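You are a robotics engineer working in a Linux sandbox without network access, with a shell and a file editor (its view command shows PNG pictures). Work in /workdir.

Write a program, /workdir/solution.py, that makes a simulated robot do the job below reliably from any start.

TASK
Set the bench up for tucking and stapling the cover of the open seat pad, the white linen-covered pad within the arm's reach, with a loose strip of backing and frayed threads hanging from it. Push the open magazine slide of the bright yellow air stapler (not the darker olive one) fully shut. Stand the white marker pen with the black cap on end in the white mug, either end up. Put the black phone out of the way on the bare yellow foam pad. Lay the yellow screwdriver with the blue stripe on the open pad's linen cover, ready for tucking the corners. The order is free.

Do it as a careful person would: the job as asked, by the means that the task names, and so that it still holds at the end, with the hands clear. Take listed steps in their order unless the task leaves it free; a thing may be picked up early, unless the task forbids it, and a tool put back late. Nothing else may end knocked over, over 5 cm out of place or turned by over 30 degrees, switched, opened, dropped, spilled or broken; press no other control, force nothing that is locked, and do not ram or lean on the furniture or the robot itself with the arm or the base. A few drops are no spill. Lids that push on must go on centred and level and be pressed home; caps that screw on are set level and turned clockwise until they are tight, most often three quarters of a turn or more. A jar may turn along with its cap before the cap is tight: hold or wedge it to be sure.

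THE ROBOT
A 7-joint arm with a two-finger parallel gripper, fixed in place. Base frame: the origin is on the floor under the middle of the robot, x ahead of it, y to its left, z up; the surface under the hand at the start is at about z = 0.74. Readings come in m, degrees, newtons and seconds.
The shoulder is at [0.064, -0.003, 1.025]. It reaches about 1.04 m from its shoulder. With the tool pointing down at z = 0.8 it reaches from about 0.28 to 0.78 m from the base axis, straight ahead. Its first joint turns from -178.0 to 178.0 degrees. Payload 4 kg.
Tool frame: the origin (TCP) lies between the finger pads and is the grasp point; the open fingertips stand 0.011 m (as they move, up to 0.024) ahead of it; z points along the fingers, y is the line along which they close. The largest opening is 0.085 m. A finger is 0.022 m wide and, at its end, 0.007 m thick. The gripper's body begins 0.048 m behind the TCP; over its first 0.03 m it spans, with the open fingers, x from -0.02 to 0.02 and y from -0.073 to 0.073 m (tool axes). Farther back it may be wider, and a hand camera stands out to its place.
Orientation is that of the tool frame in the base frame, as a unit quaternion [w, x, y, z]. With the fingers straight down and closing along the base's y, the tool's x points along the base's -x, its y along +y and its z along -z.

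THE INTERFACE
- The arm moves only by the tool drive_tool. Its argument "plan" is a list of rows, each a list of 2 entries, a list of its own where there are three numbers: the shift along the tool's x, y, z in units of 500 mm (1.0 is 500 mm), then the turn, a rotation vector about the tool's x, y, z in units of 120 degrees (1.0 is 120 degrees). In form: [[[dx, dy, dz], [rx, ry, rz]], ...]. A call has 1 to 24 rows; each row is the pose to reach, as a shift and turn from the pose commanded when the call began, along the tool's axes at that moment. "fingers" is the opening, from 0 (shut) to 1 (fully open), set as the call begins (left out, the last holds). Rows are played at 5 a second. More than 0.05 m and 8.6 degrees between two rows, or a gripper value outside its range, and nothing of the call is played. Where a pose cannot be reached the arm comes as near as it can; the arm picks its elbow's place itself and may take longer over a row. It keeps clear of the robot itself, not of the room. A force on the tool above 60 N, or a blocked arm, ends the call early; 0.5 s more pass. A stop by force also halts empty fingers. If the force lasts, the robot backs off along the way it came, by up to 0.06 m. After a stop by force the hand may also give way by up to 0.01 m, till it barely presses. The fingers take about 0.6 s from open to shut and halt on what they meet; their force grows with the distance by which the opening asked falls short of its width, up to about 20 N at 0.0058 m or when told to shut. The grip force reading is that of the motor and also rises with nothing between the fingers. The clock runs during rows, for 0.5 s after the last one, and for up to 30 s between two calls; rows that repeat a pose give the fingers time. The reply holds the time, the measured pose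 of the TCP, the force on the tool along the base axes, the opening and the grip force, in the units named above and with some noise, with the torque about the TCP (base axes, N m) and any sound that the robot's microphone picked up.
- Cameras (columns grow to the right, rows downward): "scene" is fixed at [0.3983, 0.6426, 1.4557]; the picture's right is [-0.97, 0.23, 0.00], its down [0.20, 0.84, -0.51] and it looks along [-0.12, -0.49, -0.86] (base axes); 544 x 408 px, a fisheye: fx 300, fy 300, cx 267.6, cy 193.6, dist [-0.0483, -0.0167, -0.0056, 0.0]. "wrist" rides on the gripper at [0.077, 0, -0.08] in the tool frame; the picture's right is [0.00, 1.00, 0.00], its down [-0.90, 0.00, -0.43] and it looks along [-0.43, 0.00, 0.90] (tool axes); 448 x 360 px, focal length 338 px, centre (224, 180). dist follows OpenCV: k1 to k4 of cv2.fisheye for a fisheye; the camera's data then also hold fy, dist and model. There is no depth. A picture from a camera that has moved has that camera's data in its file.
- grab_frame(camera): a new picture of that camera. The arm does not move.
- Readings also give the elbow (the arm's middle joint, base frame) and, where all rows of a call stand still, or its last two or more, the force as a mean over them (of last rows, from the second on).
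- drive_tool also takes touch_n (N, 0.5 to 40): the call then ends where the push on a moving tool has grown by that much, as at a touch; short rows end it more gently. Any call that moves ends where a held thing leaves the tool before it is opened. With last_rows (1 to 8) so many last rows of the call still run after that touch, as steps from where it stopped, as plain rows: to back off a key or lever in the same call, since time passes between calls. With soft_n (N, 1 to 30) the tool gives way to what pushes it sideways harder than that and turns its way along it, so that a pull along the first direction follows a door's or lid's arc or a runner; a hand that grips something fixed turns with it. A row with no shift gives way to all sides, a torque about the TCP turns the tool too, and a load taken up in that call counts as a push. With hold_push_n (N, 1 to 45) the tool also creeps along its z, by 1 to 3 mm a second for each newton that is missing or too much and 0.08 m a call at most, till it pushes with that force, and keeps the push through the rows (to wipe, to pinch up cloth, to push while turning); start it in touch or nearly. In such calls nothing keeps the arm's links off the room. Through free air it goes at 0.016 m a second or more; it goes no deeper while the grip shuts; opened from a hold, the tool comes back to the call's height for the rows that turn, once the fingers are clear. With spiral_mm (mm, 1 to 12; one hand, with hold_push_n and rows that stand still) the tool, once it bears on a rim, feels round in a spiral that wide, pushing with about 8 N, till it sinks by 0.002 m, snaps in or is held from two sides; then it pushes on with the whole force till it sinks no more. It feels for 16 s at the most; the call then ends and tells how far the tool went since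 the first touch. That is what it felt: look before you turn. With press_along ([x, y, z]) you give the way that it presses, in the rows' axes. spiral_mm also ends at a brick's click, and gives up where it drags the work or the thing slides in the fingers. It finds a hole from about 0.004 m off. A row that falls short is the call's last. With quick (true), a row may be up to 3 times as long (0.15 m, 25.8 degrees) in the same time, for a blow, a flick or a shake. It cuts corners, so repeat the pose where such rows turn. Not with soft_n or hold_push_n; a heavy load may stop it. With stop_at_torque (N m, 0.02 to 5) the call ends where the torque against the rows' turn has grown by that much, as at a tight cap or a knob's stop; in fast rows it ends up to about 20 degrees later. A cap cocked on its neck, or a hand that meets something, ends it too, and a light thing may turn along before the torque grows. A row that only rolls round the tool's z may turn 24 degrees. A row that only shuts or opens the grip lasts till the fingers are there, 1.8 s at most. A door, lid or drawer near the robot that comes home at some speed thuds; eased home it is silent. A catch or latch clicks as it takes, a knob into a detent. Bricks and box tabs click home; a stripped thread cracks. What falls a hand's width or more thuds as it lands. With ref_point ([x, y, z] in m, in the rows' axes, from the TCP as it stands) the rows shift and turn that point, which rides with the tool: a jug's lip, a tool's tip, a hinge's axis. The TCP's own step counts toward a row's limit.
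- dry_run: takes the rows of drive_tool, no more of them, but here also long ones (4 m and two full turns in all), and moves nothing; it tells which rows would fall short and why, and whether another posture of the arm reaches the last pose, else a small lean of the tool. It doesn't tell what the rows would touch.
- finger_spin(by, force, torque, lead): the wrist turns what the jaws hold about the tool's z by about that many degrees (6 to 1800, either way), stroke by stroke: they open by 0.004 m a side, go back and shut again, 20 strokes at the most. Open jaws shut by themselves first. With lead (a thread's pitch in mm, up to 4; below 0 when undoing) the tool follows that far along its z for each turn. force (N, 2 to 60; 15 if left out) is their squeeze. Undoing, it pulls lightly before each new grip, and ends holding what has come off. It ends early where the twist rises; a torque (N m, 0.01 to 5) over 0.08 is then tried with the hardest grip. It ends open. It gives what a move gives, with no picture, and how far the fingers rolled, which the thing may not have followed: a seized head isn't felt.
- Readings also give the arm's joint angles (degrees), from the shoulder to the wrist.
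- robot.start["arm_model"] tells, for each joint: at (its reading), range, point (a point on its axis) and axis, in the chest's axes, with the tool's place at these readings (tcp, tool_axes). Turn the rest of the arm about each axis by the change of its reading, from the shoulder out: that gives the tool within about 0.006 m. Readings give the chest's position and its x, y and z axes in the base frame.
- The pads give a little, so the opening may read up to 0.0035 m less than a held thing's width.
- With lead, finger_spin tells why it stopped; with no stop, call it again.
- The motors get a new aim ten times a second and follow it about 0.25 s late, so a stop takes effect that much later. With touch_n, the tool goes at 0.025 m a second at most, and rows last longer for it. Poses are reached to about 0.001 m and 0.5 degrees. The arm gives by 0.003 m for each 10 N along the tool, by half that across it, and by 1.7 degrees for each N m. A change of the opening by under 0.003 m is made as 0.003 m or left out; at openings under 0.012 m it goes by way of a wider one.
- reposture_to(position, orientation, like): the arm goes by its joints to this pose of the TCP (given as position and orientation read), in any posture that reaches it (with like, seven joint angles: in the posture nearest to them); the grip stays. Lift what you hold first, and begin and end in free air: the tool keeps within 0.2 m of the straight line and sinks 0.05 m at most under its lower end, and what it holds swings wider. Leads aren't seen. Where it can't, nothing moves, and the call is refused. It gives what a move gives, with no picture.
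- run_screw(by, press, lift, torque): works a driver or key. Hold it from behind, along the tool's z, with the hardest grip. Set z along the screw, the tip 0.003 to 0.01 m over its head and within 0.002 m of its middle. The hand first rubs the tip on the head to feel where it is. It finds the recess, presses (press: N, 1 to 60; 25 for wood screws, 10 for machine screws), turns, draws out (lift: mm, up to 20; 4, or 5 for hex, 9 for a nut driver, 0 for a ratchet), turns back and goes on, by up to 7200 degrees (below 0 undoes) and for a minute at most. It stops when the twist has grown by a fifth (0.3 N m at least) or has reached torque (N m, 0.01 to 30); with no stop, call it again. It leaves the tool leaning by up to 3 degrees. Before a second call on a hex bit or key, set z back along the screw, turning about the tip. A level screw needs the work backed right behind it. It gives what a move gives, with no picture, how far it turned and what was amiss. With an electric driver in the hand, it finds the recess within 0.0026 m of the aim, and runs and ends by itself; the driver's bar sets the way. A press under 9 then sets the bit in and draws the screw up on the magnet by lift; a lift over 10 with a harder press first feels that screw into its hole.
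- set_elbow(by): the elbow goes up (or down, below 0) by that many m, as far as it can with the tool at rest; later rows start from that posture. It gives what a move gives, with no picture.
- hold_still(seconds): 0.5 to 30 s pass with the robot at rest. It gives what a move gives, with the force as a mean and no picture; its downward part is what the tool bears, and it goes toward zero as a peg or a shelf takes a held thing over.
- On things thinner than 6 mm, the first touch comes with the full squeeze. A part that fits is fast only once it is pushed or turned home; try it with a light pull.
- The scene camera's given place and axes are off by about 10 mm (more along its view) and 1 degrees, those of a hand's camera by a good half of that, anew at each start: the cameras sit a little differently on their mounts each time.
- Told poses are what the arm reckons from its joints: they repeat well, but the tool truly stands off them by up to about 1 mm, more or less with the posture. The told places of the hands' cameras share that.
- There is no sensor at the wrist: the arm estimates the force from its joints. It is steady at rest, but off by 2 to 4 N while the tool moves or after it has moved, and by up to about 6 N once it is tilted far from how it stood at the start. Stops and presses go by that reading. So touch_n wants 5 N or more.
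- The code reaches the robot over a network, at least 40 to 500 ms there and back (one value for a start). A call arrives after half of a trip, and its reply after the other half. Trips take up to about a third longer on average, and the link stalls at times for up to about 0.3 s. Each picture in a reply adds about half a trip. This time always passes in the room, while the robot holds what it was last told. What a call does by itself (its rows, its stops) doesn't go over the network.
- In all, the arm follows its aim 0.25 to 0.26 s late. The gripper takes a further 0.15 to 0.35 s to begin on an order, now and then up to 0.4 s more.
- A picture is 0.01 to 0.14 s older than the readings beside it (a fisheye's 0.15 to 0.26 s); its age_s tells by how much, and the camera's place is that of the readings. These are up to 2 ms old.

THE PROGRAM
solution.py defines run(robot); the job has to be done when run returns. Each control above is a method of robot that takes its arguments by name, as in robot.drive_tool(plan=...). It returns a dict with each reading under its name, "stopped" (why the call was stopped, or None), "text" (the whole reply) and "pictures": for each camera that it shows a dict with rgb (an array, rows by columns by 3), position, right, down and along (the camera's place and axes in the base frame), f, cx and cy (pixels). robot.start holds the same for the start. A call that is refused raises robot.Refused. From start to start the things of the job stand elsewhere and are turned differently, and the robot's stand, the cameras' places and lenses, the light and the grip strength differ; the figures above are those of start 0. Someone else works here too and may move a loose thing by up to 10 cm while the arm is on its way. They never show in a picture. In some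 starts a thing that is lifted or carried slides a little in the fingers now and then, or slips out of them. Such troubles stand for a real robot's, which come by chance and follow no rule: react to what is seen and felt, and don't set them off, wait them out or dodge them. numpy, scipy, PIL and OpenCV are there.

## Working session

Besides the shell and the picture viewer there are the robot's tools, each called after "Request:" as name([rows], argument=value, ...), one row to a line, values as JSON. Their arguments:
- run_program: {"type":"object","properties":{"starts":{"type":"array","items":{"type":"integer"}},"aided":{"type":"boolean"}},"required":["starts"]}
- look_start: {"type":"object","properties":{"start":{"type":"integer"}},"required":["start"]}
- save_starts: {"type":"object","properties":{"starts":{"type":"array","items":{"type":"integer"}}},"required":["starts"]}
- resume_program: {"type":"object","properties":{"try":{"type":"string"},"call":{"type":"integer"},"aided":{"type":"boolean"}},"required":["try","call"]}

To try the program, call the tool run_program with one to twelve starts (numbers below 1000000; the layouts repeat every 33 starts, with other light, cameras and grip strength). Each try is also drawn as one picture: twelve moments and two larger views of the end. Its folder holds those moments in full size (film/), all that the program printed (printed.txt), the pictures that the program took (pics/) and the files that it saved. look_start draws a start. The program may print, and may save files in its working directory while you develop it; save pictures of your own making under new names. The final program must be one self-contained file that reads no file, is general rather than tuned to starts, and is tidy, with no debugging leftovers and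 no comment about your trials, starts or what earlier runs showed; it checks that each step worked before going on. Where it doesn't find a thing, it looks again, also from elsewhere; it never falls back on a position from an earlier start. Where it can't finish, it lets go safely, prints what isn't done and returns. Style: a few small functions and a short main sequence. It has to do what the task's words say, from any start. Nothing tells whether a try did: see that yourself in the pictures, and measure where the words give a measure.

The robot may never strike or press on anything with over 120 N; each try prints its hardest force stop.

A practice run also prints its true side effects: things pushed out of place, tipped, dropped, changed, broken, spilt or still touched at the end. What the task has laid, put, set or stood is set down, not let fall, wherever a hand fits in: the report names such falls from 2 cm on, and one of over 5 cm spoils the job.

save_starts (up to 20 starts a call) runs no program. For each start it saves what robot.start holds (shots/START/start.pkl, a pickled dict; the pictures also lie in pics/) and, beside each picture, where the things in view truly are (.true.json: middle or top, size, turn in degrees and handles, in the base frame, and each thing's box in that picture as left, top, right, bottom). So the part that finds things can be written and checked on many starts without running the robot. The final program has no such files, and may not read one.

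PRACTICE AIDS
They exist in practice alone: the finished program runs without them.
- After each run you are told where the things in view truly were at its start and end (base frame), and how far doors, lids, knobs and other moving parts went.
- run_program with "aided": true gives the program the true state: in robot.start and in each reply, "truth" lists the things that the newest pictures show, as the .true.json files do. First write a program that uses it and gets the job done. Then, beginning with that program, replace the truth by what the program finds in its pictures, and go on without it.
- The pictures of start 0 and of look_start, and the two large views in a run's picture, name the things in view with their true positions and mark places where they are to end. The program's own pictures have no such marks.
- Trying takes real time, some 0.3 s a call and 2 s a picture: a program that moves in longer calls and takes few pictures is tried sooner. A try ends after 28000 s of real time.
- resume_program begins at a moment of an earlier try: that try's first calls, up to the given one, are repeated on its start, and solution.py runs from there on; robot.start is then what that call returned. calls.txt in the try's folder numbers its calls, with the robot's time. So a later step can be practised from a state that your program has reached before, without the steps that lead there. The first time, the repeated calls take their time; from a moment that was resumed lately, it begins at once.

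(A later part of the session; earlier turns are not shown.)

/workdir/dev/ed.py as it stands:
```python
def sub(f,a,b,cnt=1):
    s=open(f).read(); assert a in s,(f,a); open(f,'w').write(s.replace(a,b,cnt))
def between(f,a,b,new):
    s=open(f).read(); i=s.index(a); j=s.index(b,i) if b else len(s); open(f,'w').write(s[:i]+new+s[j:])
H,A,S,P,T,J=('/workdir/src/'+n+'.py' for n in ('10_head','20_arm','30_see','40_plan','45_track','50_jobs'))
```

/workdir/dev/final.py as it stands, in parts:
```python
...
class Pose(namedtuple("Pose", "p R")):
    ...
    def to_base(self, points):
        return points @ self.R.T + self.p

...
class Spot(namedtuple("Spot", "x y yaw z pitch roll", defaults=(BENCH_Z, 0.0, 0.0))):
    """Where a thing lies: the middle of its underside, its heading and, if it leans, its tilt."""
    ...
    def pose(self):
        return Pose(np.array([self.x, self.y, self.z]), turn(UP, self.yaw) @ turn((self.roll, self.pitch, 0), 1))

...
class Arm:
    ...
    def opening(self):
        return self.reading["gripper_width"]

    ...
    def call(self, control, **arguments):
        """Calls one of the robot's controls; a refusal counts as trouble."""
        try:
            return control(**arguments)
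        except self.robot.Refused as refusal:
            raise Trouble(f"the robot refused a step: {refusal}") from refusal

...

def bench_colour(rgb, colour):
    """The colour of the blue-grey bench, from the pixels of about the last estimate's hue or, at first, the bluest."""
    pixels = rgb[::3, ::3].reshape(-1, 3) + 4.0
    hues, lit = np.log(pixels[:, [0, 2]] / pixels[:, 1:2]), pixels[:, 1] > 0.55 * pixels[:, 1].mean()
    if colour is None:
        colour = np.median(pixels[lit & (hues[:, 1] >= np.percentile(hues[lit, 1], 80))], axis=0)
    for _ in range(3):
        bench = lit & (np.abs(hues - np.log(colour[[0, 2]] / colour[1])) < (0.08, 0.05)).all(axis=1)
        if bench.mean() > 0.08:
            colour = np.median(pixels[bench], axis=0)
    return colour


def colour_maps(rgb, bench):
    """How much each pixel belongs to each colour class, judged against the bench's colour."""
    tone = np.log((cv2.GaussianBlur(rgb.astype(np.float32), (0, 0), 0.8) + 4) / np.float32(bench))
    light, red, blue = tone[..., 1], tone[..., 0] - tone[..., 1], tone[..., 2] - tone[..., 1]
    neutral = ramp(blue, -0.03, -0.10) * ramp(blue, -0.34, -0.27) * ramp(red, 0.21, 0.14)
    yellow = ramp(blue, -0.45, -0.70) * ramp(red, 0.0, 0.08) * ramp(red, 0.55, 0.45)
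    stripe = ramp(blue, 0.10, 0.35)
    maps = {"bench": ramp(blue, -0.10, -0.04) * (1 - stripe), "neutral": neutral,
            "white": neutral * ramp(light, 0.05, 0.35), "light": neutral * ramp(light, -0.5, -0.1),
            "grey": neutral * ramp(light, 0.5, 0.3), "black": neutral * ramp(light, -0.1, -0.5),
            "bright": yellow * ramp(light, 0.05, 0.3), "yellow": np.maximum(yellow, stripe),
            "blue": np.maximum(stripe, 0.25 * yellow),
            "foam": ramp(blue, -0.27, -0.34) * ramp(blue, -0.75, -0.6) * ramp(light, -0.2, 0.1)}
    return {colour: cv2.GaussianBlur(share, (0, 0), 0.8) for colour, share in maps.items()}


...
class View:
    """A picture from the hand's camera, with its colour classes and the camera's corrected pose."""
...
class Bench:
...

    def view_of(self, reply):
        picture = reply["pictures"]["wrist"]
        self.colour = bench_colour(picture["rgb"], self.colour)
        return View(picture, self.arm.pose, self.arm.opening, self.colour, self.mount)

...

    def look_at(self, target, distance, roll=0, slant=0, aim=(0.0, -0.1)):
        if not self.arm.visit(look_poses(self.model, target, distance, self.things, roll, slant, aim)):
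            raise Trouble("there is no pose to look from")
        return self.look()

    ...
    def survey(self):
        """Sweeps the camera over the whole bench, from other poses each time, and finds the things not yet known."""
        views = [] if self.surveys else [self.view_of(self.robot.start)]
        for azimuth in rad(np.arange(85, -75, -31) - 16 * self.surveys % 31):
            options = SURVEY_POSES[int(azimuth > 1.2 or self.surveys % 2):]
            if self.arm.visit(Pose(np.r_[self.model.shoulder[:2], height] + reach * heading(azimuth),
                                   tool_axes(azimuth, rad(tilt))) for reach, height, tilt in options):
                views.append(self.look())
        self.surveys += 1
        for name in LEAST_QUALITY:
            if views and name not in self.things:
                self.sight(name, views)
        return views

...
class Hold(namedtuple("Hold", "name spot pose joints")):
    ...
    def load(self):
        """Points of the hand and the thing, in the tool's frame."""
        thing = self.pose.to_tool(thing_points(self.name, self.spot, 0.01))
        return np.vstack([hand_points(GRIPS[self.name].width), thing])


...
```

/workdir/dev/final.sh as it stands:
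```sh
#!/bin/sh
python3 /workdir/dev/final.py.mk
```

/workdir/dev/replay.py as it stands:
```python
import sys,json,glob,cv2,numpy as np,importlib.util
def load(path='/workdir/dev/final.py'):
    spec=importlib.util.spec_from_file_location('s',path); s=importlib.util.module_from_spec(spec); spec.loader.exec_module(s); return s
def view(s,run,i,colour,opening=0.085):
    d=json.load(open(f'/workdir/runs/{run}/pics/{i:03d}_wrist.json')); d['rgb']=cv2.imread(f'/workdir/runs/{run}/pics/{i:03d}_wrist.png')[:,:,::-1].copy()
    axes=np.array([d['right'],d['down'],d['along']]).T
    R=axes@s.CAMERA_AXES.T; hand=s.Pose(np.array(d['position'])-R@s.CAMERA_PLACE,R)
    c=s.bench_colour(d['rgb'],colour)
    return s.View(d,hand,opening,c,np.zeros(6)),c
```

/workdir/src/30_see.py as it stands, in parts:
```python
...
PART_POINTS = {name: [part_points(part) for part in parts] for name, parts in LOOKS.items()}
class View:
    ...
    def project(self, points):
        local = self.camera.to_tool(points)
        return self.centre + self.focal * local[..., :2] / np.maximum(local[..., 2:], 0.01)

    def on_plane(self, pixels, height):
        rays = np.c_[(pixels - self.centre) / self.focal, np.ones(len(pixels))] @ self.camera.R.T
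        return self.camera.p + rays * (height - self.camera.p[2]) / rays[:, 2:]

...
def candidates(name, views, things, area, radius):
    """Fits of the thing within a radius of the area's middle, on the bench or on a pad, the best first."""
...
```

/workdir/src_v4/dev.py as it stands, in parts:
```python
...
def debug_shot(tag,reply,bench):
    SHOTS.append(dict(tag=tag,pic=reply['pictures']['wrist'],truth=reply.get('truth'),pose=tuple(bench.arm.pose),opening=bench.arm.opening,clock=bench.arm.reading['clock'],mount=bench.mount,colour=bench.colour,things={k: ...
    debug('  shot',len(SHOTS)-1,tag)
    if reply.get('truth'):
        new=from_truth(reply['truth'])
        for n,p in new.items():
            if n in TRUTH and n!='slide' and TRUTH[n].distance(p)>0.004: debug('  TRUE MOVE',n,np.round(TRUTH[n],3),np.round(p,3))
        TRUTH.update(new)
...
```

```bash
cd /workdir; python3 - <<'E'
import sys; sys.path.insert(0,'dev')
from ed import *
between(S,'def bench_colour(','def colour_maps(','''def bluest_colour(rgb):
    """The colour of the bluest among the well-lit pixels: a first estimate of the blue-grey bench's."""
    pixels = rgb[::3, ::3].reshape(-1, 3) + 4.0
    pixels = pixels[pixels[:, 1] > 0.55 * pixels[:, 1].mean()]
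    blueness = pixels[:, 2] / pixels[:, 1]
    return np.median(pixels[blueness >= np.percentile(blueness, 70)], axis=0)


def bench_colour(rgb, colour):
    """The colour of the bench in a picture, drawn from the pixels of about the last estimate's hue."""
    pixels = rgb[::3, ::3].reshape(-1, 3) + 4.0
    hues, lit = np.log(pixels[:, [0, 2]] / pixels[:, 1:2]), pixels[:, 1] > 0.42 * colour[1]
    for _ in range(3):
        bench = lit & (np.abs(hues - np.log(colour[[0, 2]] / colour[1])) < (0.08, 0.05)).all(axis=1)
        if bench.mean() > 0.08:
            colour = np.median(pixels[bench], axis=0)
    return colour


''')
between(T,'    def view_of(','    def look_at(','''    def shot_in(self, reply):
        """A reply's picture from the hand's camera, with the hand's pose and opening."""
        debug_shot(sys._getframe(2).f_code.co_name + "/" + sys._getframe(3).f_code.co_name, reply, self)  # DEV
        return reply["pictures"]["wrist"], self.arm.pose, self.arm.opening

    def take_shot(self):
        self.arm.reading = self.arm.call(self.robot.hold_still, seconds=0.5)
        return self.shot_in(self.arm.call(self.robot.grab_frame, camera="wrist"))

    def view_of(self, picture, hand, opening):
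        self.colour = bench_colour(picture["rgb"], self.colour)
        return View(picture, hand, opening, self.colour, self.mount)

    def look(self):
        return self.view_of(*self.take_shot())

''')
sub(T,'views = [] if self.surveys else [self.view_of(self.robot.start)]','shots = [] if self.surveys else [self.shot_in(self.robot.start)]')
sub(T,'''                views.append(self.look())
        self.surveys += 1
''','''                shots.append(self.take_shot())
        if not self.surveys:
            self.colour = bluest_colour(np.vstack([picture["rgb"] for picture, _, _ in shots]))
        self.surveys += 1
        views = [self.view_of(*shot) for shot in shots]
''')
E
sh dev/final.sh; python3 dev/lint.py; diff dev/final.py dev/final_v4.py
cat > dev/seedcheck.py <<'E'
import sys,pickle,glob; sys.path.insert(0,'/workdir/dev')
from replay import *
s=load(); o=load('/workdir/dev/final_v4.py'); worst=[]
for r in sorted(glob.glob('runs/03*_start*')):
    P=[cv2.imread(f)[:,:,::-1] for f in sorted(glob.glob(r+'/pics/*_wrist.png'),key=lambda f:int(f.split('/')[-1].split('_')[0]))[:60]]
    c0=c=s.bluest_colour(np.vstack(P[:7])); d=np.array([105.,115,135]); D=[]; H=[]
    for p in P:
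        c=s.bench_colour(p,c); d=o.bench_colour(p,d); D.append(np.abs(np.log(c/d)).max()); H.append(np.r_[np.log(c[[0,2]]/c[1]),c[1]])
    H=np.array(H)
    worst.append((round(max(D),3),int(np.argmax(D)),r[5:],(np.log(c0[[0,2]]/c0[1])-np.median(H,axis=0)[:2]).round(3).tolist(),np.ptp(H[:,:2],axis=0).round(3).tolist(),H[:,2].min(),H[:,2].max()))
for w in sorted(worst)[-8:]: print(w)
print(np.abs([w[3] for w in worst]).max(axis=0),np.max([w[4] for w in worst],axis=0))
E
python3 dev/seedcheck.py
```

```text
unused ['run']
undefined []
493,500d492
< def bluest_colour(rgb):
<     """The colour of the bluest among the well-lit pixels: a first estimate of the blue-grey bench's."""
<     pixels = rgb[::3, ::3].reshape(-1, 3) + 4.0
<     pixels = pixels[pixels[:, 1] > 0.55 * pixels[:, 1].mean()]
<     blueness = pixels[:, 2] / pixels[:, 1]
<     return np.median(pixels[blueness >= np.percentile(blueness, 70)], axis=0)
< 
< 
502c494
<     """The colour of the bench in a picture, drawn from the pixels of about the last estimate's hue."""
---
>     """The colour of the blue-grey bench, drawn from the pixels of about the last estimate's hue."""
504c496
<     hues, lit = np.log(pixels[:, [0, 2]] / pixels[:, 1:2]), pixels[:, 1] > 0.42 * colour[1]
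---
>     hues = np.log(pixels[:, [0, 2]] / pixels[:, 1:2])
506c498
<         bench = lit & (np.abs(hues - np.log(colour[[0, 2]] / colour[1])) < (0.08, 0.05)).all(axis=1)
---
>         bench = (np.abs(hues - np.log(colour[[0, 2]] / colour[1])) < (0.08, 0.05)).all(axis=1) & (pixels[:, 1] > 50)
1015d1006
< MOST_SURVEYS = 15
1028,1032c1019
<         self.mount, self.colour, self.surveys = np.zeros(6), None, 0
< 
<     def shot_in(self, reply):
<         """A reply's picture from the hand's camera, with the hand's pose and opening."""
<         return reply["pictures"]["wrist"], self.arm.pose, self.arm.opening
---
>         self.mount, self.colour, self.surveys = np.zeros(6), np.array([105.0, 115.0, 135.0]), 0
1034,1038c1021,1022
<     def take_shot(self):
<         self.arm.reading = self.arm.call(self.robot.hold_still, seconds=0.5)
<         return self.shot_in(self.arm.call(self.robot.grab_frame, camera="wrist"))
< 
<     def view_of(self, picture, hand, opening):
---
>     def view_of(self, reply):
>         picture = reply["pictures"]["wrist"]
1040c1024
<         return View(picture, hand, opening, self.colour, self.mount)
---
>         return View(picture, self.arm.pose, self.arm.opening, self.colour, self.mount)
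1043c1027,1028
<         return self.view_of(*self.take_shot())
---
>         self.arm.reading = self.arm.call(self.robot.hold_still, seconds=0.5)
>         return self.view_of(self.arm.call(self.robot.grab_frame, camera="wrist"))
1090c1075
<         shots = [] if self.surveys else [self.shot_in(self.robot.start)]
---
>         views = [] if self.surveys else [self.view_of(self.robot.start)]
1095,1097c1080
<                 shots.append(self.take_shot())
<         if not self.surveys:
<             self.colour = bluest_colour(np.vstack([picture["rgb"] for picture, _, _ in shots]))
---
>                 views.append(self.look())
1099d1081
<         views = [self.view_of(*shot) for shot in shots]
1117,1118c1099
<             if self.surveys < MOST_SURVEYS:
<                 self.survey()
---
>             self.survey()
(np.float64(0.015), 26, '035_start1035', [-0.006, 0.001], [0.036, 0.025], np.float64(80.0), np.float64(130.0))
(np.float64(0.016), 15, '036_start1980', [-0.003, 0.006], [0.039, 0.027], np.float64(68.0), np.float64(108.0))
(np.float64(0.019), 14, '033_start182', [0.003, 0.01], [0.039, 0.025], np.float64(106.0), np.float64(159.0))
(np.float64(0.025), 25, '031_start133', [-0.001, 0.001], [0.034, 0.022], np.float64(80.0), np.float64(118.0))
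(np.float64(0.026), 15, '036_start2004', [-0.004, 0.006], [0.036, 0.022], np.float64(65.0), np.float64(118.0))
(np.float64(0.028), 31, '031_start144', [0.005, 0.007], [0.039, 0.027], np.float64(85.0), np.float64(122.0))
(np.float64(0.237), 32, '033_start164', [-0.0, 0.003], [0.034, 0.024], np.float64(78.0), np.float64(116.0))
(np.float64(0.42), 27, '036_start1987', [-0.004, 0.006], [0.019, 0.018], np.float64(91.0), np.float64(128.0))
[0.01  0.019] [0.05  0.031]
```

```bash
cd /workdir; cp dev/final.py solution.py; md5sum solution.py
```

```text
9aeade3ba655fe6c7c75cbc458b4882f  solution.py
```

Request:
run_program(starts=[1987,5196,5094,5062,5060,5102,5029,5014])

```text
start 1987: the program ran to its end; ended at 482 s after 228 calls; force stops 0; side effects: none; picture: runs/047_start1987/film.png
truly, at the start (base frame, m): yellow air stapler magazine slide middle [0.464, 0.155, 0.762], slid to 0.08 (shut 0.0, open 0.11); mobile phone middle [0.665, 0.129, 0.745], turned 145.0 degrees; foam of the bare seat pad top [0.905, 0.481, 0.796], turned -49.0 degrees; marker pen middle [0.716, -0.112, 0.749], turned 121.0 degrees; mug middle [0.812, 0.032, 0.787], turned -150.0 degrees; blue-striped screwdriver middle [0.418, 0.41, 0.755], turned -128.0 degrees; linen cover middle [0.119, 0.612, 0.778], its own corners [[-0.194, 0.463, 0.743], [0.216, 0.319, 0.751], [0.411, 0.718, 0.742], [0.034, 0.91, 0.742]], 83% lying open; yellow air stapler hose coupler middle [0.395, 0.197, 0.762], turned -45.0 degrees
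truly, at the end (base frame, m): yellow air stapler magazine slide middle [0.52, 0.212, 0.762], slid to 0.0001 (shut 0.0, open 0.11); mobile phone middle [0.827, 0.498, 0.801], turned 120.0 degrees; foam of the bare seat pad top [0.905, 0.481, 0.796], turned -49.0 degrees; marker pen middle [0.827, 0.041, 0.814], turned 55.0 degrees; mug middle [0.812, 0.032, 0.787], turned -150.0 degrees; linen cover middle [0.119, 0.612, 0.778], its own corners [[-0.195, 0.462, 0.747], [0.216, 0.319, 0.751], [0.411, 0.718, 0.742], [0.034, 0.91, 0.742]], 83% lying open
truly, parts that move: yellow air stapler magazine slide slides from 0 (shut) to 110 (open) mm: 80 at the start, 0.1 to 80 on the way, 0.1 at the end; yellow air stapler trigger turns from 0 (shut) to 14 (open) degrees: -0 at the start, -0 to -0 on the way, -0 at the end
Done: shut the stapler's magazine.
Done: lay the screwdriver on the linen pad.
Done: put the phone on the foam pad.
Done: stand the marker in the mug.

start 5196: the program ran to its end; ended at 495 s after 219 calls; force stops 0; side effects: none; picture: runs/047_start5196/film.png
truly, at the start (base frame, m): yellow air stapler magazine slide middle [0.388, -0.368, 0.762], slid to 0.08 (shut 0.0, open 0.11); mobile phone middle [0.529, -0.529, 0.745], turned 73.0 degrees; foam of the bare seat pad top [0.93, -0.45, 0.796], turned -94.0 degrees; marker pen middle [0.371, -0.8, 0.749], turned -85.0 degrees; mug middle [0.536, -0.761, 0.787], turned -22.0 degrees; blue-striped screwdriver middle [0.763, -0.164, 0.755], turned 1.0 degrees; linen cover middle [0.467, 0.199, 0.778], its own corners [[0.14, 0.314, 0.743], [0.328, -0.077, 0.751], [0.748, 0.067, 0.742], [0.617, 0.47, 0.742]], 83% lying open; yellow air stapler hose coupler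 middle [0.369, -0.29, 0.762], turned -90.0 degrees; yellow air stapler middle [0.494, -0.309, 0.762], turned -90.0 degrees; yellow air stapler trigger middle [0.523, -0.33, 0.762], turned to -0.0 degrees (shut 0.0, open 14.0)
truly, at the end (base frame, m): yellow air stapler magazine slide middle [0.468, -0.368, 0.762], slid to -0.0 (shut 0.0, open 0.11); mobile phone middle [0.886, -0.378, 0.801], turned 60.0 degrees; foam of the bare seat pad top [0.93, -0.45, 0.796], turned -94.0 degrees; marker pen middle [0.521, -0.75, 0.814], turned -37.0 degrees; mug middle [0.537, -0.761, 0.787], turned -22.0 degrees; linen cover middle [0.467, 0.199, 0.778], its own corners [[0.14, 0.314, 0.743], [0.328, -0.077, 0.751], [0.748, 0.067, 0.742], [0.617, 0.47, 0.742]], 83% lying open
truly, parts that move: yellow air stapler magazine slide slides from 0 (shut) to 110 (open) mm: 80 at the start, -0 to 80 on the way, -0 at the end; yellow air stapler trigger turns from 0 (shut) to 14 (open) degrees: -0 at the start, -0 to -0 on the way, -0 at the end; olive air stapler trigger turns from 0 (shut) to 14 (open) degrees: -0 at the start, -0 to -0 on the way, -0 at the end; olive air stapler magazine slide slides from 0 (shut) to 110 (open) mm: 0 at the start, 0 to 0 on the way, 0 at the end
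Done: shut the stapler's magazine.
Done: lay the screwdriver on the linen pad.
Done: put the phone on the foam pad.
Done: stand the marker in the mug.

start 5094: the program ran to its end; ended at 538 s after 231 calls; force stops 0; side effects: none; picture: runs/047_start5094/film.png
truly, at the start (base frame, m): yellow air stapler magazine slide middle [0.438, -0.068, 0.762], slid to 0.08 (shut 0.0, open 0.11); mobile phone middle [0.45, -0.212, 0.745], turned 81.0 degrees; foam of the bare seat pad top [0.98, -0.15, 0.796], turned -94.0 degrees; marker pen middle [0.48, -0.45, 0.749], turned -88.0 degrees; mug middle [0.619, -0.329, 0.787], turned 2.0 degrees; blue-striped screwdriver middle [0.788, 0.154, 0.755], turned -16.0 degrees; linen cover middle [0.517, 0.499, 0.778], its own corners [[0.19, 0.614, 0.743], [0.378, 0.223, 0.751], [0.798, 0.367, 0.742], [0.667, 0.769, 0.742]], 83% lying open; yellow air stapler hose coupler middle [0.419, 0.01, 0.762], turned -90.0 degrees; yellow air stapler middle [0.545, -0.009, 0.762], turned -90.0 degrees; yellow air stapler trigger middle [0.573, -0.03, 0.762], turned to -0.0 degrees (shut 0.0, open 14.0)
truly, at the end (base frame, m): yellow air stapler magazine slide middle [0.518, -0.068, 0.762], slid to -0.0 (shut 0.0, open 0.11); mobile phone middle [0.921, -0.075, 0.801], turned -100.0 degrees; foam of the bare seat pad top [0.98, -0.15, 0.796], turned -94.0 degrees; marker pen middle [0.601, -0.328, 0.814], turned -86.0 degrees; mug middle [0.619, -0.329, 0.787], turned 2.0 degrees; blue-striped screwdriver middle [0.534, 0.482, 0.813], turned 21.0 degrees; linen cover middle [0.517, 0.499, 0.778], its own corners [[0.188, 0.615, 0.747], [0.378, 0.223, 0.751], [0.798, 0.367, 0.742], [0.667, 0.769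, 0.742]], 83% lying open; loose thread middle [0.667, -0.126, 0.741]
truly, parts that move: yellow air stapler magazine slide slides from 0 (shut) to 110 (open) mm: 80 at the start, -0 to 80 on the way, -0 at the end; yellow air stapler trigger turns from 0 (shut) to 14 (open) degrees: -0 at the start, -0 to -0 on the way, -0 at the end; olive air stapler magazine slide slides from 0 (shut) to 110 (open) mm: 0 at the start, 0 to 0 on the way, 0 at the end; olive air stapler trigger turns from 0 (shut) to 14 (open) degrees: -0 at the start, -0 to -0 on the way, -0 at the end
Done: shut the stapler's magazine.
Done: lay the screwdriver on the linen pad.
Done: put the phone on the foam pad.
Done: stand the marker in the mug.

start 5062: the program ran to its end; ended at 515 s after 230 calls; force stops 0; side effects: none; picture: runs/047_start5062/film.png
truly, at the start (base frame, m): yellow air stapler magazine slide middle [0.438, -0.018, 0.762], slid to 0.08 (shut 0.0, open 0.11); mobile phone middle [0.482, -0.15, 0.745], turned 80.0 degrees; foam of the bare seat pad top [0.98, -0.1, 0.796], turned -94.0 degrees; marker pen middle [0.478, -0.37, 0.749], turned -25.0 degrees; mug middle [0.589, -0.255, 0.787], turned 180.0 degrees; blue-striped screwdriver middle [0.48, 0.185, 0.755], turned 165.0 degrees; linen cover middle [0.517, 0.549, 0.778], its own corners [[0.19, 0.664, 0.743], [0.378, 0.273, 0.751], [0.798, 0.417, 0.742], [0.667, 0.82, 0.742]], 83% lying open
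truly, at the end (base frame, m): yellow air stapler magazine slide middle [0.518, -0.018, 0.762], slid to -0.0 (shut 0.0, open 0.11); mobile phone middle [0.912, -0.052, 0.801], turned -90.0 degrees; foam of the bare seat pad top [0.98, -0.1, 0.796], turned -94.0 degrees; marker pen middle [0.608, -0.252, 0.814], turned -85.0 degrees; mug middle [0.589, -0.255, 0.787], turned -180.0 degrees; blue-striped screwdriver middle [0.456, 0.53, 0.813], turned 130.0 degrees; linen cover middle [0.517, 0.549, 0.778], its own corners [[0.188, 0.665, 0.747], [0.378, 0.273, 0.751], [0.798, 0.417, 0.742], [0.667, 0.82, 0.742]], 83% lying open; loose thread middle [0.667, -0.076, 0.741]
truly, parts that move: yellow air stapler magazine slide slides from 0 (shut) to 110 (open) mm: 80 at the start, 0 to 80 on the way, -0 at the end; yellow air stapler trigger turns from 0 (shut) to 14 (open) degrees: -0 at the start, -0 to -0 on the way, -0 at the end; olive air stapler magazine slide slides from 0 (shut) to 110 (open) mm: 0 at the start, 0 to 0 on the way, 0 at the end; olive air stapler trigger turns from 0 (shut) to 14 (open) degrees: -0 at the start, -0 to -0 on the way, -0 at the end
Done: shut the stapler's magazine.
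Done: lay the screwdriver on the linen pad.
Done: put the phone on the foam pad.
Done: stand the marker in the mug.

start 5060: the program ran to its end; ended at 567 s after 219 calls; force stops 0; side effects: none; picture: runs/047_start5060/film.png
truly, at the start (base frame, m): yellow air stapler magazine slide middle [0.534, 0.155, 0.762], slid to 0.08 (shut 0.0, open 0.11); mobile phone middle [0.692, 0.059, 0.745], turned 47.0 degrees; foam of the bare seat pad top [0.976, 0.481, 0.796], turned -49.0 degrees; marker pen middle [0.769, -0.104, 0.749], turned 30.0 degrees; mug middle [0.788, 0.154, 0.787], turned -113.0 degrees; blue-striped screwdriver middle [0.632, 0.386, 0.755], turned -45.0 degrees; linen cover middle [0.19, 0.612, 0.778], its own corners [[-0.123, 0.463, 0.743], [0.286, 0.319, 0.751], [0.481, 0.718, 0.742], [0.104, 0.91, 0.742]], 83% lying open
truly, at the end (base frame, m): yellow air stapler magazine slide middle [0.591, 0.212, 0.762], slid to -0.0 (shut 0.0, open 0.11); mobile phone middle [0.846, 0.524, 0.8], turned 130.0 degrees; foam of the bare seat pad top [0.976, 0.481, 0.796], turned -49.0 degrees; marker pen middle [0.792, 0.174, 0.814], turned -35.0 degrees; mug middle [0.788, 0.154, 0.787], turned -113.0 degrees; blue-striped screwdriver middle [0.199, 0.629, 0.813], turned 10.0 degrees; linen cover middle [0.19, 0.612, 0.778], its own corners [[-0.125, 0.462, 0.747], [0.286, 0.319, 0.751], [0.481, 0.718, 0.742], [0.104, 0.91, 0.742]], 83% lying open; loose thread middle [0.737, 0.277, 0.741]; yellow air stapler hose coupler middle [0.466, 0.198, 0.762], turned -45.0 degrees; yellow air stapler middle [0.568, 0.273, 0.762], turned -45.0 degrees; loose thread middle [0.663, 0.349, 0.741]
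truly, parts that move: yellow air stapler magazine slide slides from 0 (shut) to 110 (open) mm: 80 at the start, -0 to 80 on the way, -0 at the end; yellow air stapler trigger turns from 0 (shut) to 14 (open) degrees: -0 at the start, -0 to -0 on the way, -0 at the end; olive air stapler magazine slide slides from 0 (shut) to 110 (open) mm: 0 at the start, 0 to 0 on the way, 0 at the end
Done: shut the stapler's magazine.
Done: lay the screwdriver on the linen pad.
Done: put the phone on the foam pad.
Done: stand the marker in the mug.

start 5102: the program ran to its end; ended at 559 s after 253 calls; force stops 0; side effects: none; picture: runs/047_start5102/film.png
truly, at the start (base frame, m): yellow air stapler magazine slide middle [0.464, 0.155, 0.762], slid to 0.08 (shut 0.0, open 0.11); mobile phone middle [0.583, 0.029, 0.745], turned -24.0 degrees; foam of the bare seat pad top [0.905, 0.481, 0.796], turned -49.0 degrees; marker pen middle [0.689, -0.074, 0.749], turned -13.0 degrees; mug middle [0.926, -0.046, 0.787], turned 40.0 degrees; blue-striped screwdriver middle [0.331, 0.331, 0.755], turned -136.0 degrees; linen cover middle [0.119, 0.612, 0.778], its own corners [[-0.194, 0.463, 0.743], [0.216, 0.319, 0.751], [0.41, 0.718, 0.742], [0.033, 0.91, 0.742]], 83% lying open
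truly, at the end (base frame, m): yellow air stapler magazine slide middle [0.52, 0.212, 0.762], slid to -0.0 (shut 0.0, open 0.11); mobile phone middle [0.773, 0.523, 0.8], turned -50.0 degrees; foam of the bare seat pad top [0.905, 0.481, 0.796], turned -49.0 degrees; marker pen middle [0.909, -0.056, 0.814], turned 76.0 degrees; mug middle [0.926, -0.046, 0.787], turned 40.0 degrees; blue-striped screwdriver middle [0.195, 0.574, 0.812], turned -110.0 degrees; linen cover middle [0.119, 0.612, 0.778], its own corners [[-0.196, 0.462, 0.747], [0.216, 0.319, 0.75], [0.41, 0.718, 0.742], [0.033, 0.91, 0.742]], 83% lying open
truly, parts that move: yellow air stapler magazine slide slides from 0 (shut) to 110 (open) mm: 80 at the start, -0 to 80 on the way, -0 at the end; yellow air stapler trigger turns from 0 (shut) to 14 (open) degrees: -0 at the start, -0 to -0 on the way, -0 at the end; olive air stapler magazine slide slides from 0 (shut) to 110 (open) mm: 0 at the start, 0 to 0 on the way, 0 at the end; olive air stapler trigger turns from 0 (shut) to 14 (open) degrees: -0 at the start, -0 to -0 on the way, -0 at the end
While trying to stand the marker in the mug: the marker has moved.
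Done: shut the stapler's magazine.
Done: lay the screwdriver on the linen pad.
Done: put the phone on the foam pad.
Done: stand the marker in the mug.

start 5029: the program ran to its end; ended at 481 s after 229 calls; force stops 0; side effects: none; picture: runs/047_start5029/film.png
truly, at the start (base frame, m): yellow air stapler magazine slide middle [0.438, -0.018, 0.762], slid to 0.08 (shut 0.0, open 0.11); mobile phone middle [0.482, -0.15, 0.745], turned 80.0 degrees; foam of the bare seat pad top [0.98, -0.1, 0.796], turned -94.0 degrees; marker pen middle [0.478, -0.37, 0.749], turned -25.0 degrees; mug middle [0.589, -0.255, 0.787], turned 180.0 degrees; blue-striped screwdriver middle [0.48, 0.185, 0.755], turned 165.0 degrees; linen cover middle [0.517, 0.549, 0.778], its own corners [[0.19, 0.664, 0.743], [0.378, 0.273, 0.751], [0.798, 0.417, 0.742], [0.667, 0.82, 0.742]], 83% lying open; yellow air stapler hose coupler middle [0.419, 0.06, 0.762], turned -90.0 degrees; yellow air stapler trigger middle [0.573, 0.02, 0.762], turned to -0.0 degrees (shut 0.0, open 14.0); yellow air stapler middle [0.545, 0.042, 0.762], turned -90.0 degrees; loose thread middle [0.667, -0.076, 0.741]
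truly, at the end (base frame, m): yellow air stapler magazine slide middle [0.518, -0.018, 0.762], slid to -0.0 (shut 0.0, open 0.11); mobile phone middle [0.91, -0.038, 0.801], turned -90.0 degrees; foam of the bare seat pad top [0.98, -0.1, 0.796], turned -94.0 degrees; marker pen middle [0.608, -0.254, 0.814], turned -85.0 degrees; mug middle [0.589, -0.255, 0.787], turned -180.0 degrees; blue-striped screwdriver middle [0.452, 0.531, 0.813], turned 130.0 degrees; linen cover middle [0.517, 0.549, 0.778], its own corners [[0.188, 0.665, 0.747], [0.378, 0.273, 0.75], [0.798, 0.417, 0.742], [0.667, 0.82, 0.742]], 83% lying open; loose thread middle [0.667, -0.076, 0.741]; yellow air stapler trigger middle [0.573, 0.02, 0.762], turned to -0.0 degrees (shut 0.0, open 14.0)
truly, parts that move: yellow air stapler magazine slide slides from 0 (shut) to 110 (open) mm: 80 at the start, -0 to 80 on the way, -0 at the end; yellow air stapler trigger turns from 0 (shut) to 14 (open) degrees: -0 at the start, -0 to -0 on the way, -0 at the end; olive air stapler magazine slide slides from 0 (shut) to 110 (open) mm: 0 at the start, 0 to 0 on the way, 0 at the end; olive air stapler trigger turns from 0 (shut) to 14 (open) degrees: -0 at the start, -0 to -0 on the way, -0 at the end
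Done: shut the stapler's magazine.
Done: lay the screwdriver on the linen pad.
Done: put the phone on the foam pad.
Done: stand the marker in the mug.

start 5014: the program ran to its end; ended at 630 s after 247 calls; force stops 0; side effects: none; picture: runs/047_start5014/film.png
truly, at the start (base frame, m): yellow air stapler magazine slide middle [0.322, 0.297, 0.762], slid to 0.08 (shut 0.0, open 0.11); mobile phone middle [0.43, 0.214, 0.745], turned 147.0 degrees; foam of the bare seat pad top [0.763, 0.623, 0.796], turned -49.0 degrees; marker pen middle [0.596, 0.001, 0.749], turned -135.0 degrees; mug middle [0.654, 0.211, 0.787], turned 126.0 degrees; blue-striped screwdriver middle [0.341, 0.625, 0.755], turned 48.0 degrees; linen cover middle [-0.023, 0.754, 0.778], its own corners [[-0.336, 0.604, 0.743], [0.074, 0.461, 0.751], [0.269, 0.859, 0.742], [-0.108, 1.051, 0.742]], 83% lying open; yellow air stapler hose coupler middle [0.254, 0.339, 0.762], turned -45.0 degrees
truly, at the end (base frame, m): yellow air stapler magazine slide middle [0.379, 0.353, 0.762], slid to -0.0 (shut 0.0, open 0.11); mobile phone middle [0.731, 0.566, 0.802], turned -50.0 degrees; foam of the bare seat pad top [0.763, 0.623, 0.796], turned -49.0 degrees; marker pen middle [0.664, 0.197, 0.814], turned 5.0 degrees; mug middle [0.654, 0.211, 0.787], turned 126.0 degrees; blue-striped screwdriver middle [0.083, 0.717, 0.811], turned 70.0 degrees; linen cover middle [-0.023, 0.754, 0.778], its own corners [[-0.337, 0.603, 0.747], [0.074, 0.461, 0.75], [0.269, 0.859, 0.742], [-0.108, 1.051, 0.742]], 83% lying open
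truly, parts that move: yellow air stapler magazine slide slides from 0 (shut) to 110 (open) mm: 80 at the start, -0 to 80 on the way, -0 at the end; yellow air stapler trigger turns from 0 (shut) to 14 (open) degrees: -0 at the start, -0 to -0 on the way, -0 at the end
While trying to put the phone on the foam pad: the phone has moved.
Done: shut the stapler's magazine.
Done: lay the screwdriver on the linen pad.
Done: put the phone on the foam pad.
Done: stand the marker in the mug.
```

```bash
cd /workdir; cat dev/lastlooks.py; python3 dev/lastlooks.py 047_start1987 047_start5196 036_start1980 047_start5094
```

```text
import sys,glob,cv2,numpy as np
ims=[]
for r in sys.argv[1:]:
    fs=sorted(glob.glob(f'/workdir/runs/{r}/pics/*_wrist.png'))[-8:]
    for f in [fs[0],fs[1],fs[2],fs[4],fs[6],fs[7]]:
        im=cv2.resize(cv2.imread(f),None,fx=0.6,fy=0.6,interpolation=cv2.INTER_AREA); cv2.putText(im,r[4:]+' '+f[-13:-10],(3,13),0,0.45,(0,0,255),1); ims.append(im)
cv2.imwrite('/workdir/viz/a.png',np.vstack([np.hstack(ims[i:i+6]) for i in range(0,len(ims),6)]))
```

View /workdir/viz/a.png

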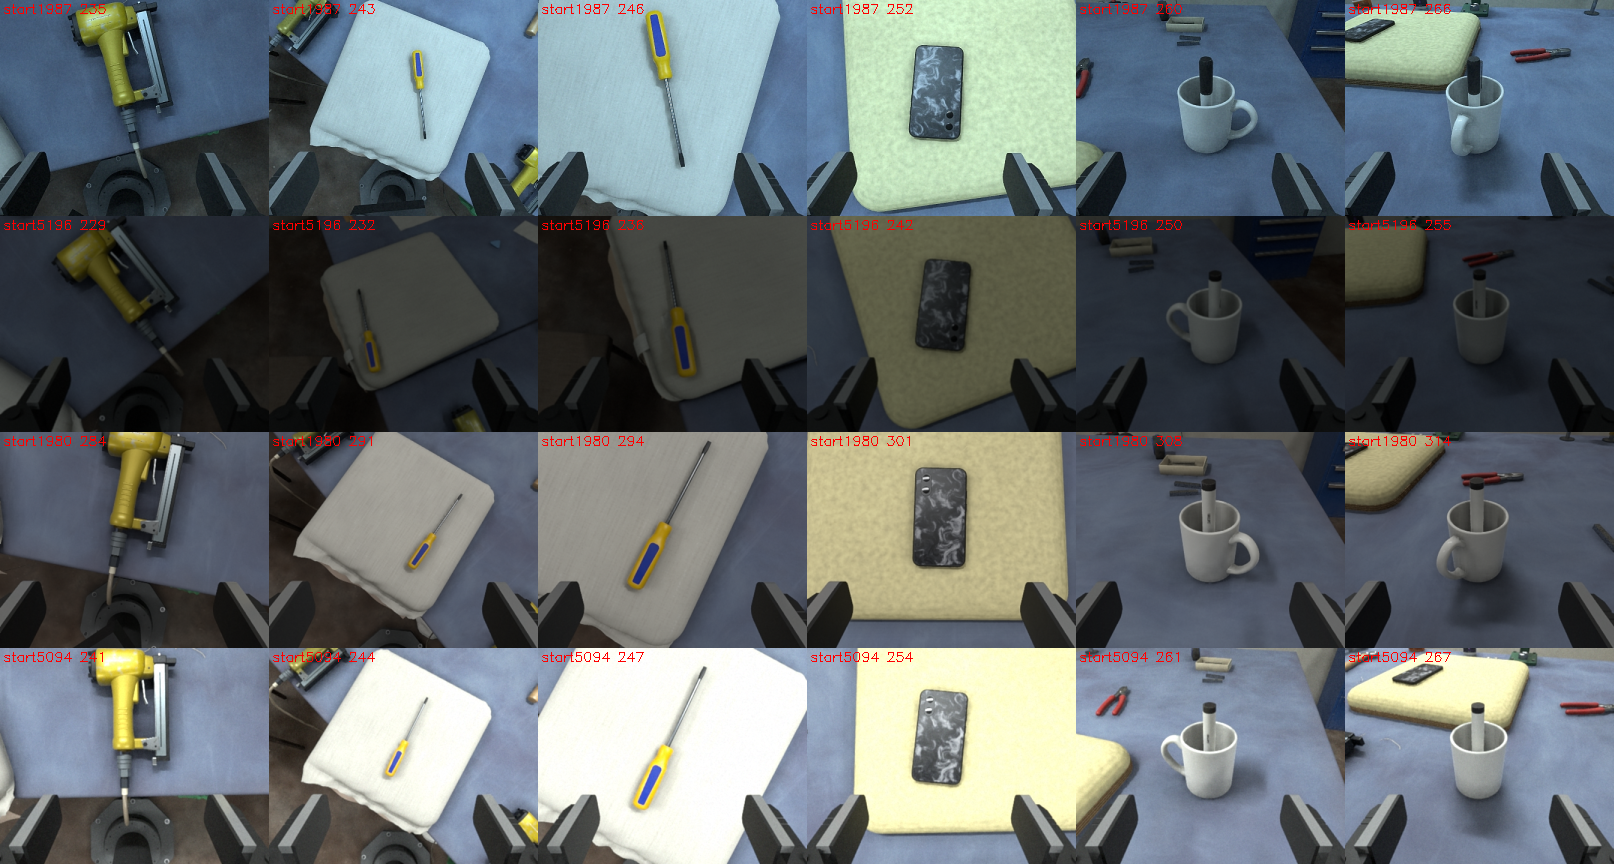

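```bash
cd /workdir; grep -n "def deliveries" -B45 -A32 src/40_plan.py | sed -n 1,110p; python3 - <<'E'
import glob,cv2,numpy as np
fs=sorted(glob.glob('/workdir/runs/047_start5196/pics/*_wrist.png')); print([f[-13:-10] for f in fs])
E
```

```text
60-        if room > 0.002:
61-            found.append(grasp._replace(cost=grasp.cost + 1.5 * strain ** 2 + 3 * max(0, 1 - room / 0.012) ** 2))
62-    return sorted(found)
63-
64-
65-def laying_poses(model, name, held, pad_name, things):
66-    """Poses that lay the held thing flat and well inside a pad, with their costs."""
67-    pad, block = things[pad_name], SHAPES[pad_name][0]
68-    middles = pad.at(*box_points((-0.18, -0.18, block[5]), (0.18, 0.18, block[5]), 0.012).T)
69-    for yaw in rad(np.arange(-180, 180, 10)):
70-        turned = ORIGIN._replace(yaw=yaw)
71-        p, R = turned.pose.carrying(held).shifted(middles)
72-        margin = -block_distance(*pad.own(middles[:, None] + thing_points(name, turned)), block).max(axis=1)
73-        strain = np.maximum(model.strain(p, R), model.strain(p + 0.06 * UP, R))
74-        cost = 4 * np.maximum(0, 1 - margin / 0.10) ** 2 + strain ** 2 - margin
75-        cost[(margin < 0.03) | (strain > 1)] = np.inf
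76-        best = cost.argmin()
77-        if np.isfinite(cost[best]):
78-            yield cost[best], Pose(p[best], R)
79-
80-
81-def standing_poses(model, held, mug):
82-    """Poses that stand the held marker's free end on the middle of the mug's floor, with their costs."""
83-    end = -np.sign(held.p[0])
84-    from_foot = held.shifted(-np.array([end * MARKER_HALF, 0.0, 0.009]))
85-    for yaw in rad(np.arange(-180, 180, 10)):
86-        goal = Spot(mug.x, mug.y, yaw, mug.z + MUG_FLOOR, end * np.pi / 2).pose.carrying(from_foot)
87-        strain = max(model.strain(*goal), model.strain(*goal.shifted((MUG_HEIGHT + 0.02) * UP)))
88-        if strain < 1:
89-            yield 2 * strain ** 2, goal
90-
91-
92-def over_goal(name, goal):
93-    return goal.shifted((0.018 + (MUG_HEIGHT - MUG_FLOOR if name == "marker" else 0)) * UP)
94-
95-
96-def peering_pose(pose, mug):
97-    """The pose leaned about the mug's mouth, as far as the marker in it allows, until the camera sees into it."""
98-    mouth = mug.at(height=MUG_HEIGHT)
99-    sight = pose.to_base(CAMERA_PLACE) - mouth
100-    lean = np.clip(rad(20) - np.arcsin(sight[2] / np.linalg.norm(sight)), 0, rad(25))
101-    R = turn(np.cross(sight, UP) / np.hypot(*sight[:2]), lean)
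102-    return Pose(mouth + R @ (pose.p - mouth), R @ pose.R)
103-
104-
105:def deliveries(model, name, held, things, joints):
106-    """Ways to put a thing in its place, held being the tool's pose in its frame: (cost, pose, posture over it)."""
107-    if name == "marker":
108-        goals = standing_poses(model, held, things["mug"])
109-    else:
110-        goals = laying_poses(model, name, held, GOALS[name], things)
111-    hand, found = hand_points(GRIPS[name].opening), []
112-    skip = (name,) if name == "marker" else (name, GOALS[name])
113-    for cost, goal in sorted(goals, key=lambda option: option[0]):
114-        if found and cost > min(option[0] for option in found):
115-            break
116-        points = np.vstack([goal.backed(d).to_base(hand) for d in (0, 0.04, 0.08)])
117-        if clearance(points, things, skip) > 0.003 and points[:, 2].min() > BENCH_Z + 0.015:
118-            over = over_goal(name, goal)
119-            for end in model.postures(over):
120-                if model.follow(end, over.steps_to(goal, 0.04)) is not None:
121-                    found.append((cost + 0.5 * model.twist(end) + 0.15 * np.abs(end - joints).sum(), goal, end))
122-    return sorted(found, key=lambda option: option[0])
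123-
124-
125-def plan_move(model, name, things):
126-    """The best grasp from which the thing can be brought to its goal, or None."""
127-    best, best_cost = None, np.inf
128-    for grasp in free_grasps(model, name, things)[:40]:
129-        if grasp.cost >= best_cost - 0.7:
130-            break
131-        pose = grasp_pose(name, things[name], grasp)
132-        ready = pose.backed(STAND_OFF)
133-        for joints in model.postures(ready):
134-            down = model.follow(joints, ready.steps_to(pose, 0.03) + [pose.shifted(0.04 * UP)])
135-            options = [] if down is None else deliveries(model, name, grasp_pose(name, ORIGIN, grasp), things, down)
136-            if options and grasp.cost + 0.5 * model.twist(down) + options[0][0] < best_cost:
137-                best, best_cost = Plan(grasp, joints), grasp.cost + 0.5 * model.twist(down) + options[0][0]
['000', '004', '007', '011', '015', '018', '022', '027', '032', '037', '042', '047', '052', '058', '062', '071', '084', '088', '092', '097', '102', '126', '130', '133', '138', '143', '147', '169', '172', '175', '180', '184', '188', '202', '215', '219', '225', '229', '232', '236', '239', '242', '245', '250', '255']
```

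```bash
cd /workdir; python3 - <<'E'
import glob,cv2,numpy as np,sys
sys.path.insert(0,'dev')
from replay import *
s=load()
run='047_start5196'; ims=[]
col=np.array([40.,46,55]); things={'linen':s.Spot(0.467,0.199,0)}
for i in (92,97,102,126,130,133,232,236):
    v,col=view(s,run,i,col)
    im=cv2.convertScaleAbs(v.rgb[:,:,::-1].copy(),alpha=2.6)
    for name in ('linen','screwdriver'):
        area=things['linen'] if name=='linen' or i>110 else s.Spot(0.763,-0.164,0)
        m=s.candidates(name,[v],things,area,0.18)
        if m and m[0].quality>0.4 and m[0].seen>0.35:
            print(i,name,round(m[0].quality,2),np.round(m[0].spot[:4],3))
            if name=='linen' and i in(92,126,232): things['linen']=m[0].spot
            for P in s.PART_POINTS[name]: cv2.polylines(im,[cv2.convexHull(np.int32(v.project(m[0].spot.pose.to_base(P))))],True,(0,0,255),1)
    cv2.putText(im,str(i),(3,13),0,0.5,(0,0,255),1); ims.append(im)
cv2.imwrite('viz/a.png',np.vstack([np.hstack(ims[:4]),np.hstack(ims[4:])]))
for i in range(103,126):
    pass
E
sed -n 85,112p runs/047_start5196/calls.txt | cut -c1-200
```

```text
92 screwdriver 0.81 [ 0.768 -0.166  0.009  0.74 ]
97 screwdriver 0.84 [ 0.768 -0.167  0.004  0.74 ]
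102 screwdriver 0.88 [ 0.767 -0.166  0.004  0.74 ]
85 198.3 s drive_tool
86 199.5 s drive_tool
87 199.8 s dry_run
88 204.4 s drive_tool
89 209.0 s drive_tool
90 213.8 s drive_tool
91 217.5 s drive_tool
92 219.3 s drive_tool
93 221.2 s drive_tool
94 222.8 s drive_tool
95 225.8 s drive_tool
96 227.4 s drive_tool
97 229.5 s drive_tool
98 231.5 s drive_tool
99 233.7 s drive_tool
100 236.3 s reposture_to
101 237.5 s hold_still
102 237.7 s grab_frame
103 241.4 s reposture_to
104 242.5 s hold_still
105 242.7 s grab_frame
106 249.8 s reposture_to
107 251.0 s hold_still
108 251.1 s grab_frame
109 255.1 s reposture_to
110 255.9 s drive_tool
111 257.1 s hold_still
112 257.2 s grab_frame
```

View /workdir/viz/a.png

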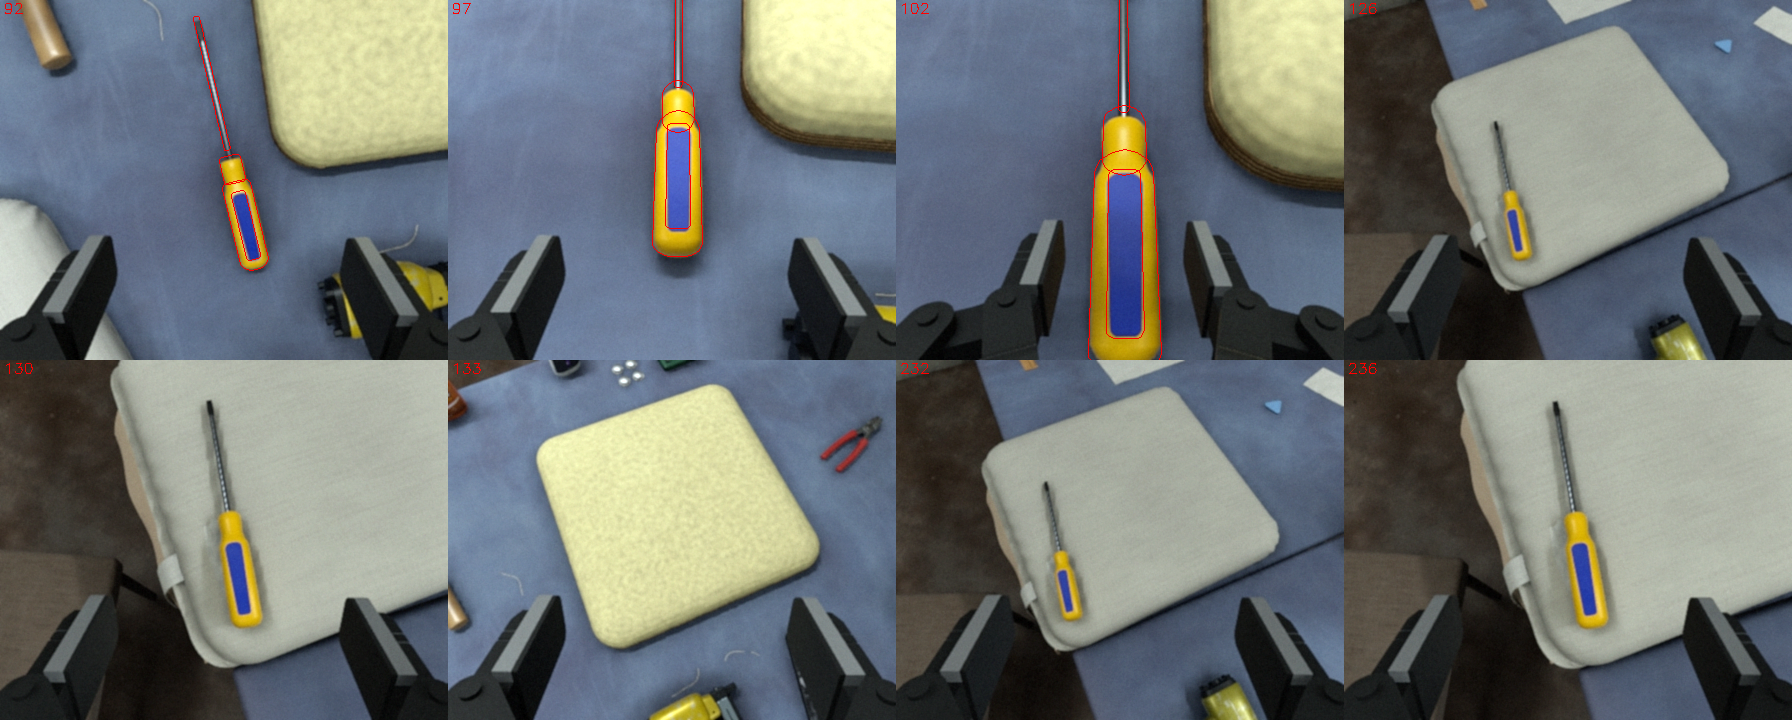

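```bash
cd /workdir; python3 - <<'E'
import glob,cv2,numpy as np,sys
sys.path.insert(0,'dev')
from replay import *
s=load()
run='047_start5196'; ims=[]
col=np.array([40.,46,55]); vs=[]
for i in (0,4,7,11,15,18,22,88,126):
    v,col=view(s,run,i,col); vs.append(v)
    im=cv2.convertScaleAbs(v.rgb[:,:,::-1].copy(),alpha=2.6)
    print(i,v.camera.p.round(2),v.on_plane(np.array([[224.,150]]),0.785).round(2))
    cv2.putText(im,str(i),(3,13),0,0.5,(0,0,255),1); ims.append(im)
for m in s.candidates('linen',vs[:7],{},s.Spot(0.064,0,0),1.15): print(round(m.quality,2),round(m.seen,2),np.round(m.spot[:3],3))
cv2.imwrite('viz/a.png',np.vstack([np.hstack(ims[i:i+3]) for i in (0,3,6)]))
E
```

```text
0 [ 0.37 -0.11  1.16] [[ 0.51 -0.11  0.78]]
4 [0.1  0.45 1.31] [[0.12 0.69 0.78]]
7 [0.36 0.41 1.38] [[0.5  0.6  0.78]]
11 [0.52 0.2  1.38] [[0.74 0.29 0.78]]
15 [ 0.56 -0.07  1.38] [[ 0.79 -0.1   0.78]]
18 [ 0.45 -0.32  1.38] [[ 0.63 -0.47  0.78]]
22 [ 0.23 -0.47  1.38] [[ 0.31 -0.69  0.78]]
88 [0.37 0.73 1.33] [[0.5  1.02 0.78]]
126 [0.37 0.73 1.33] [[0.5  1.02 0.78]]
0.85 0.48 [0.516 1.05  0.015]
0.85 0.5 [0.482 0.205 0.301]
```

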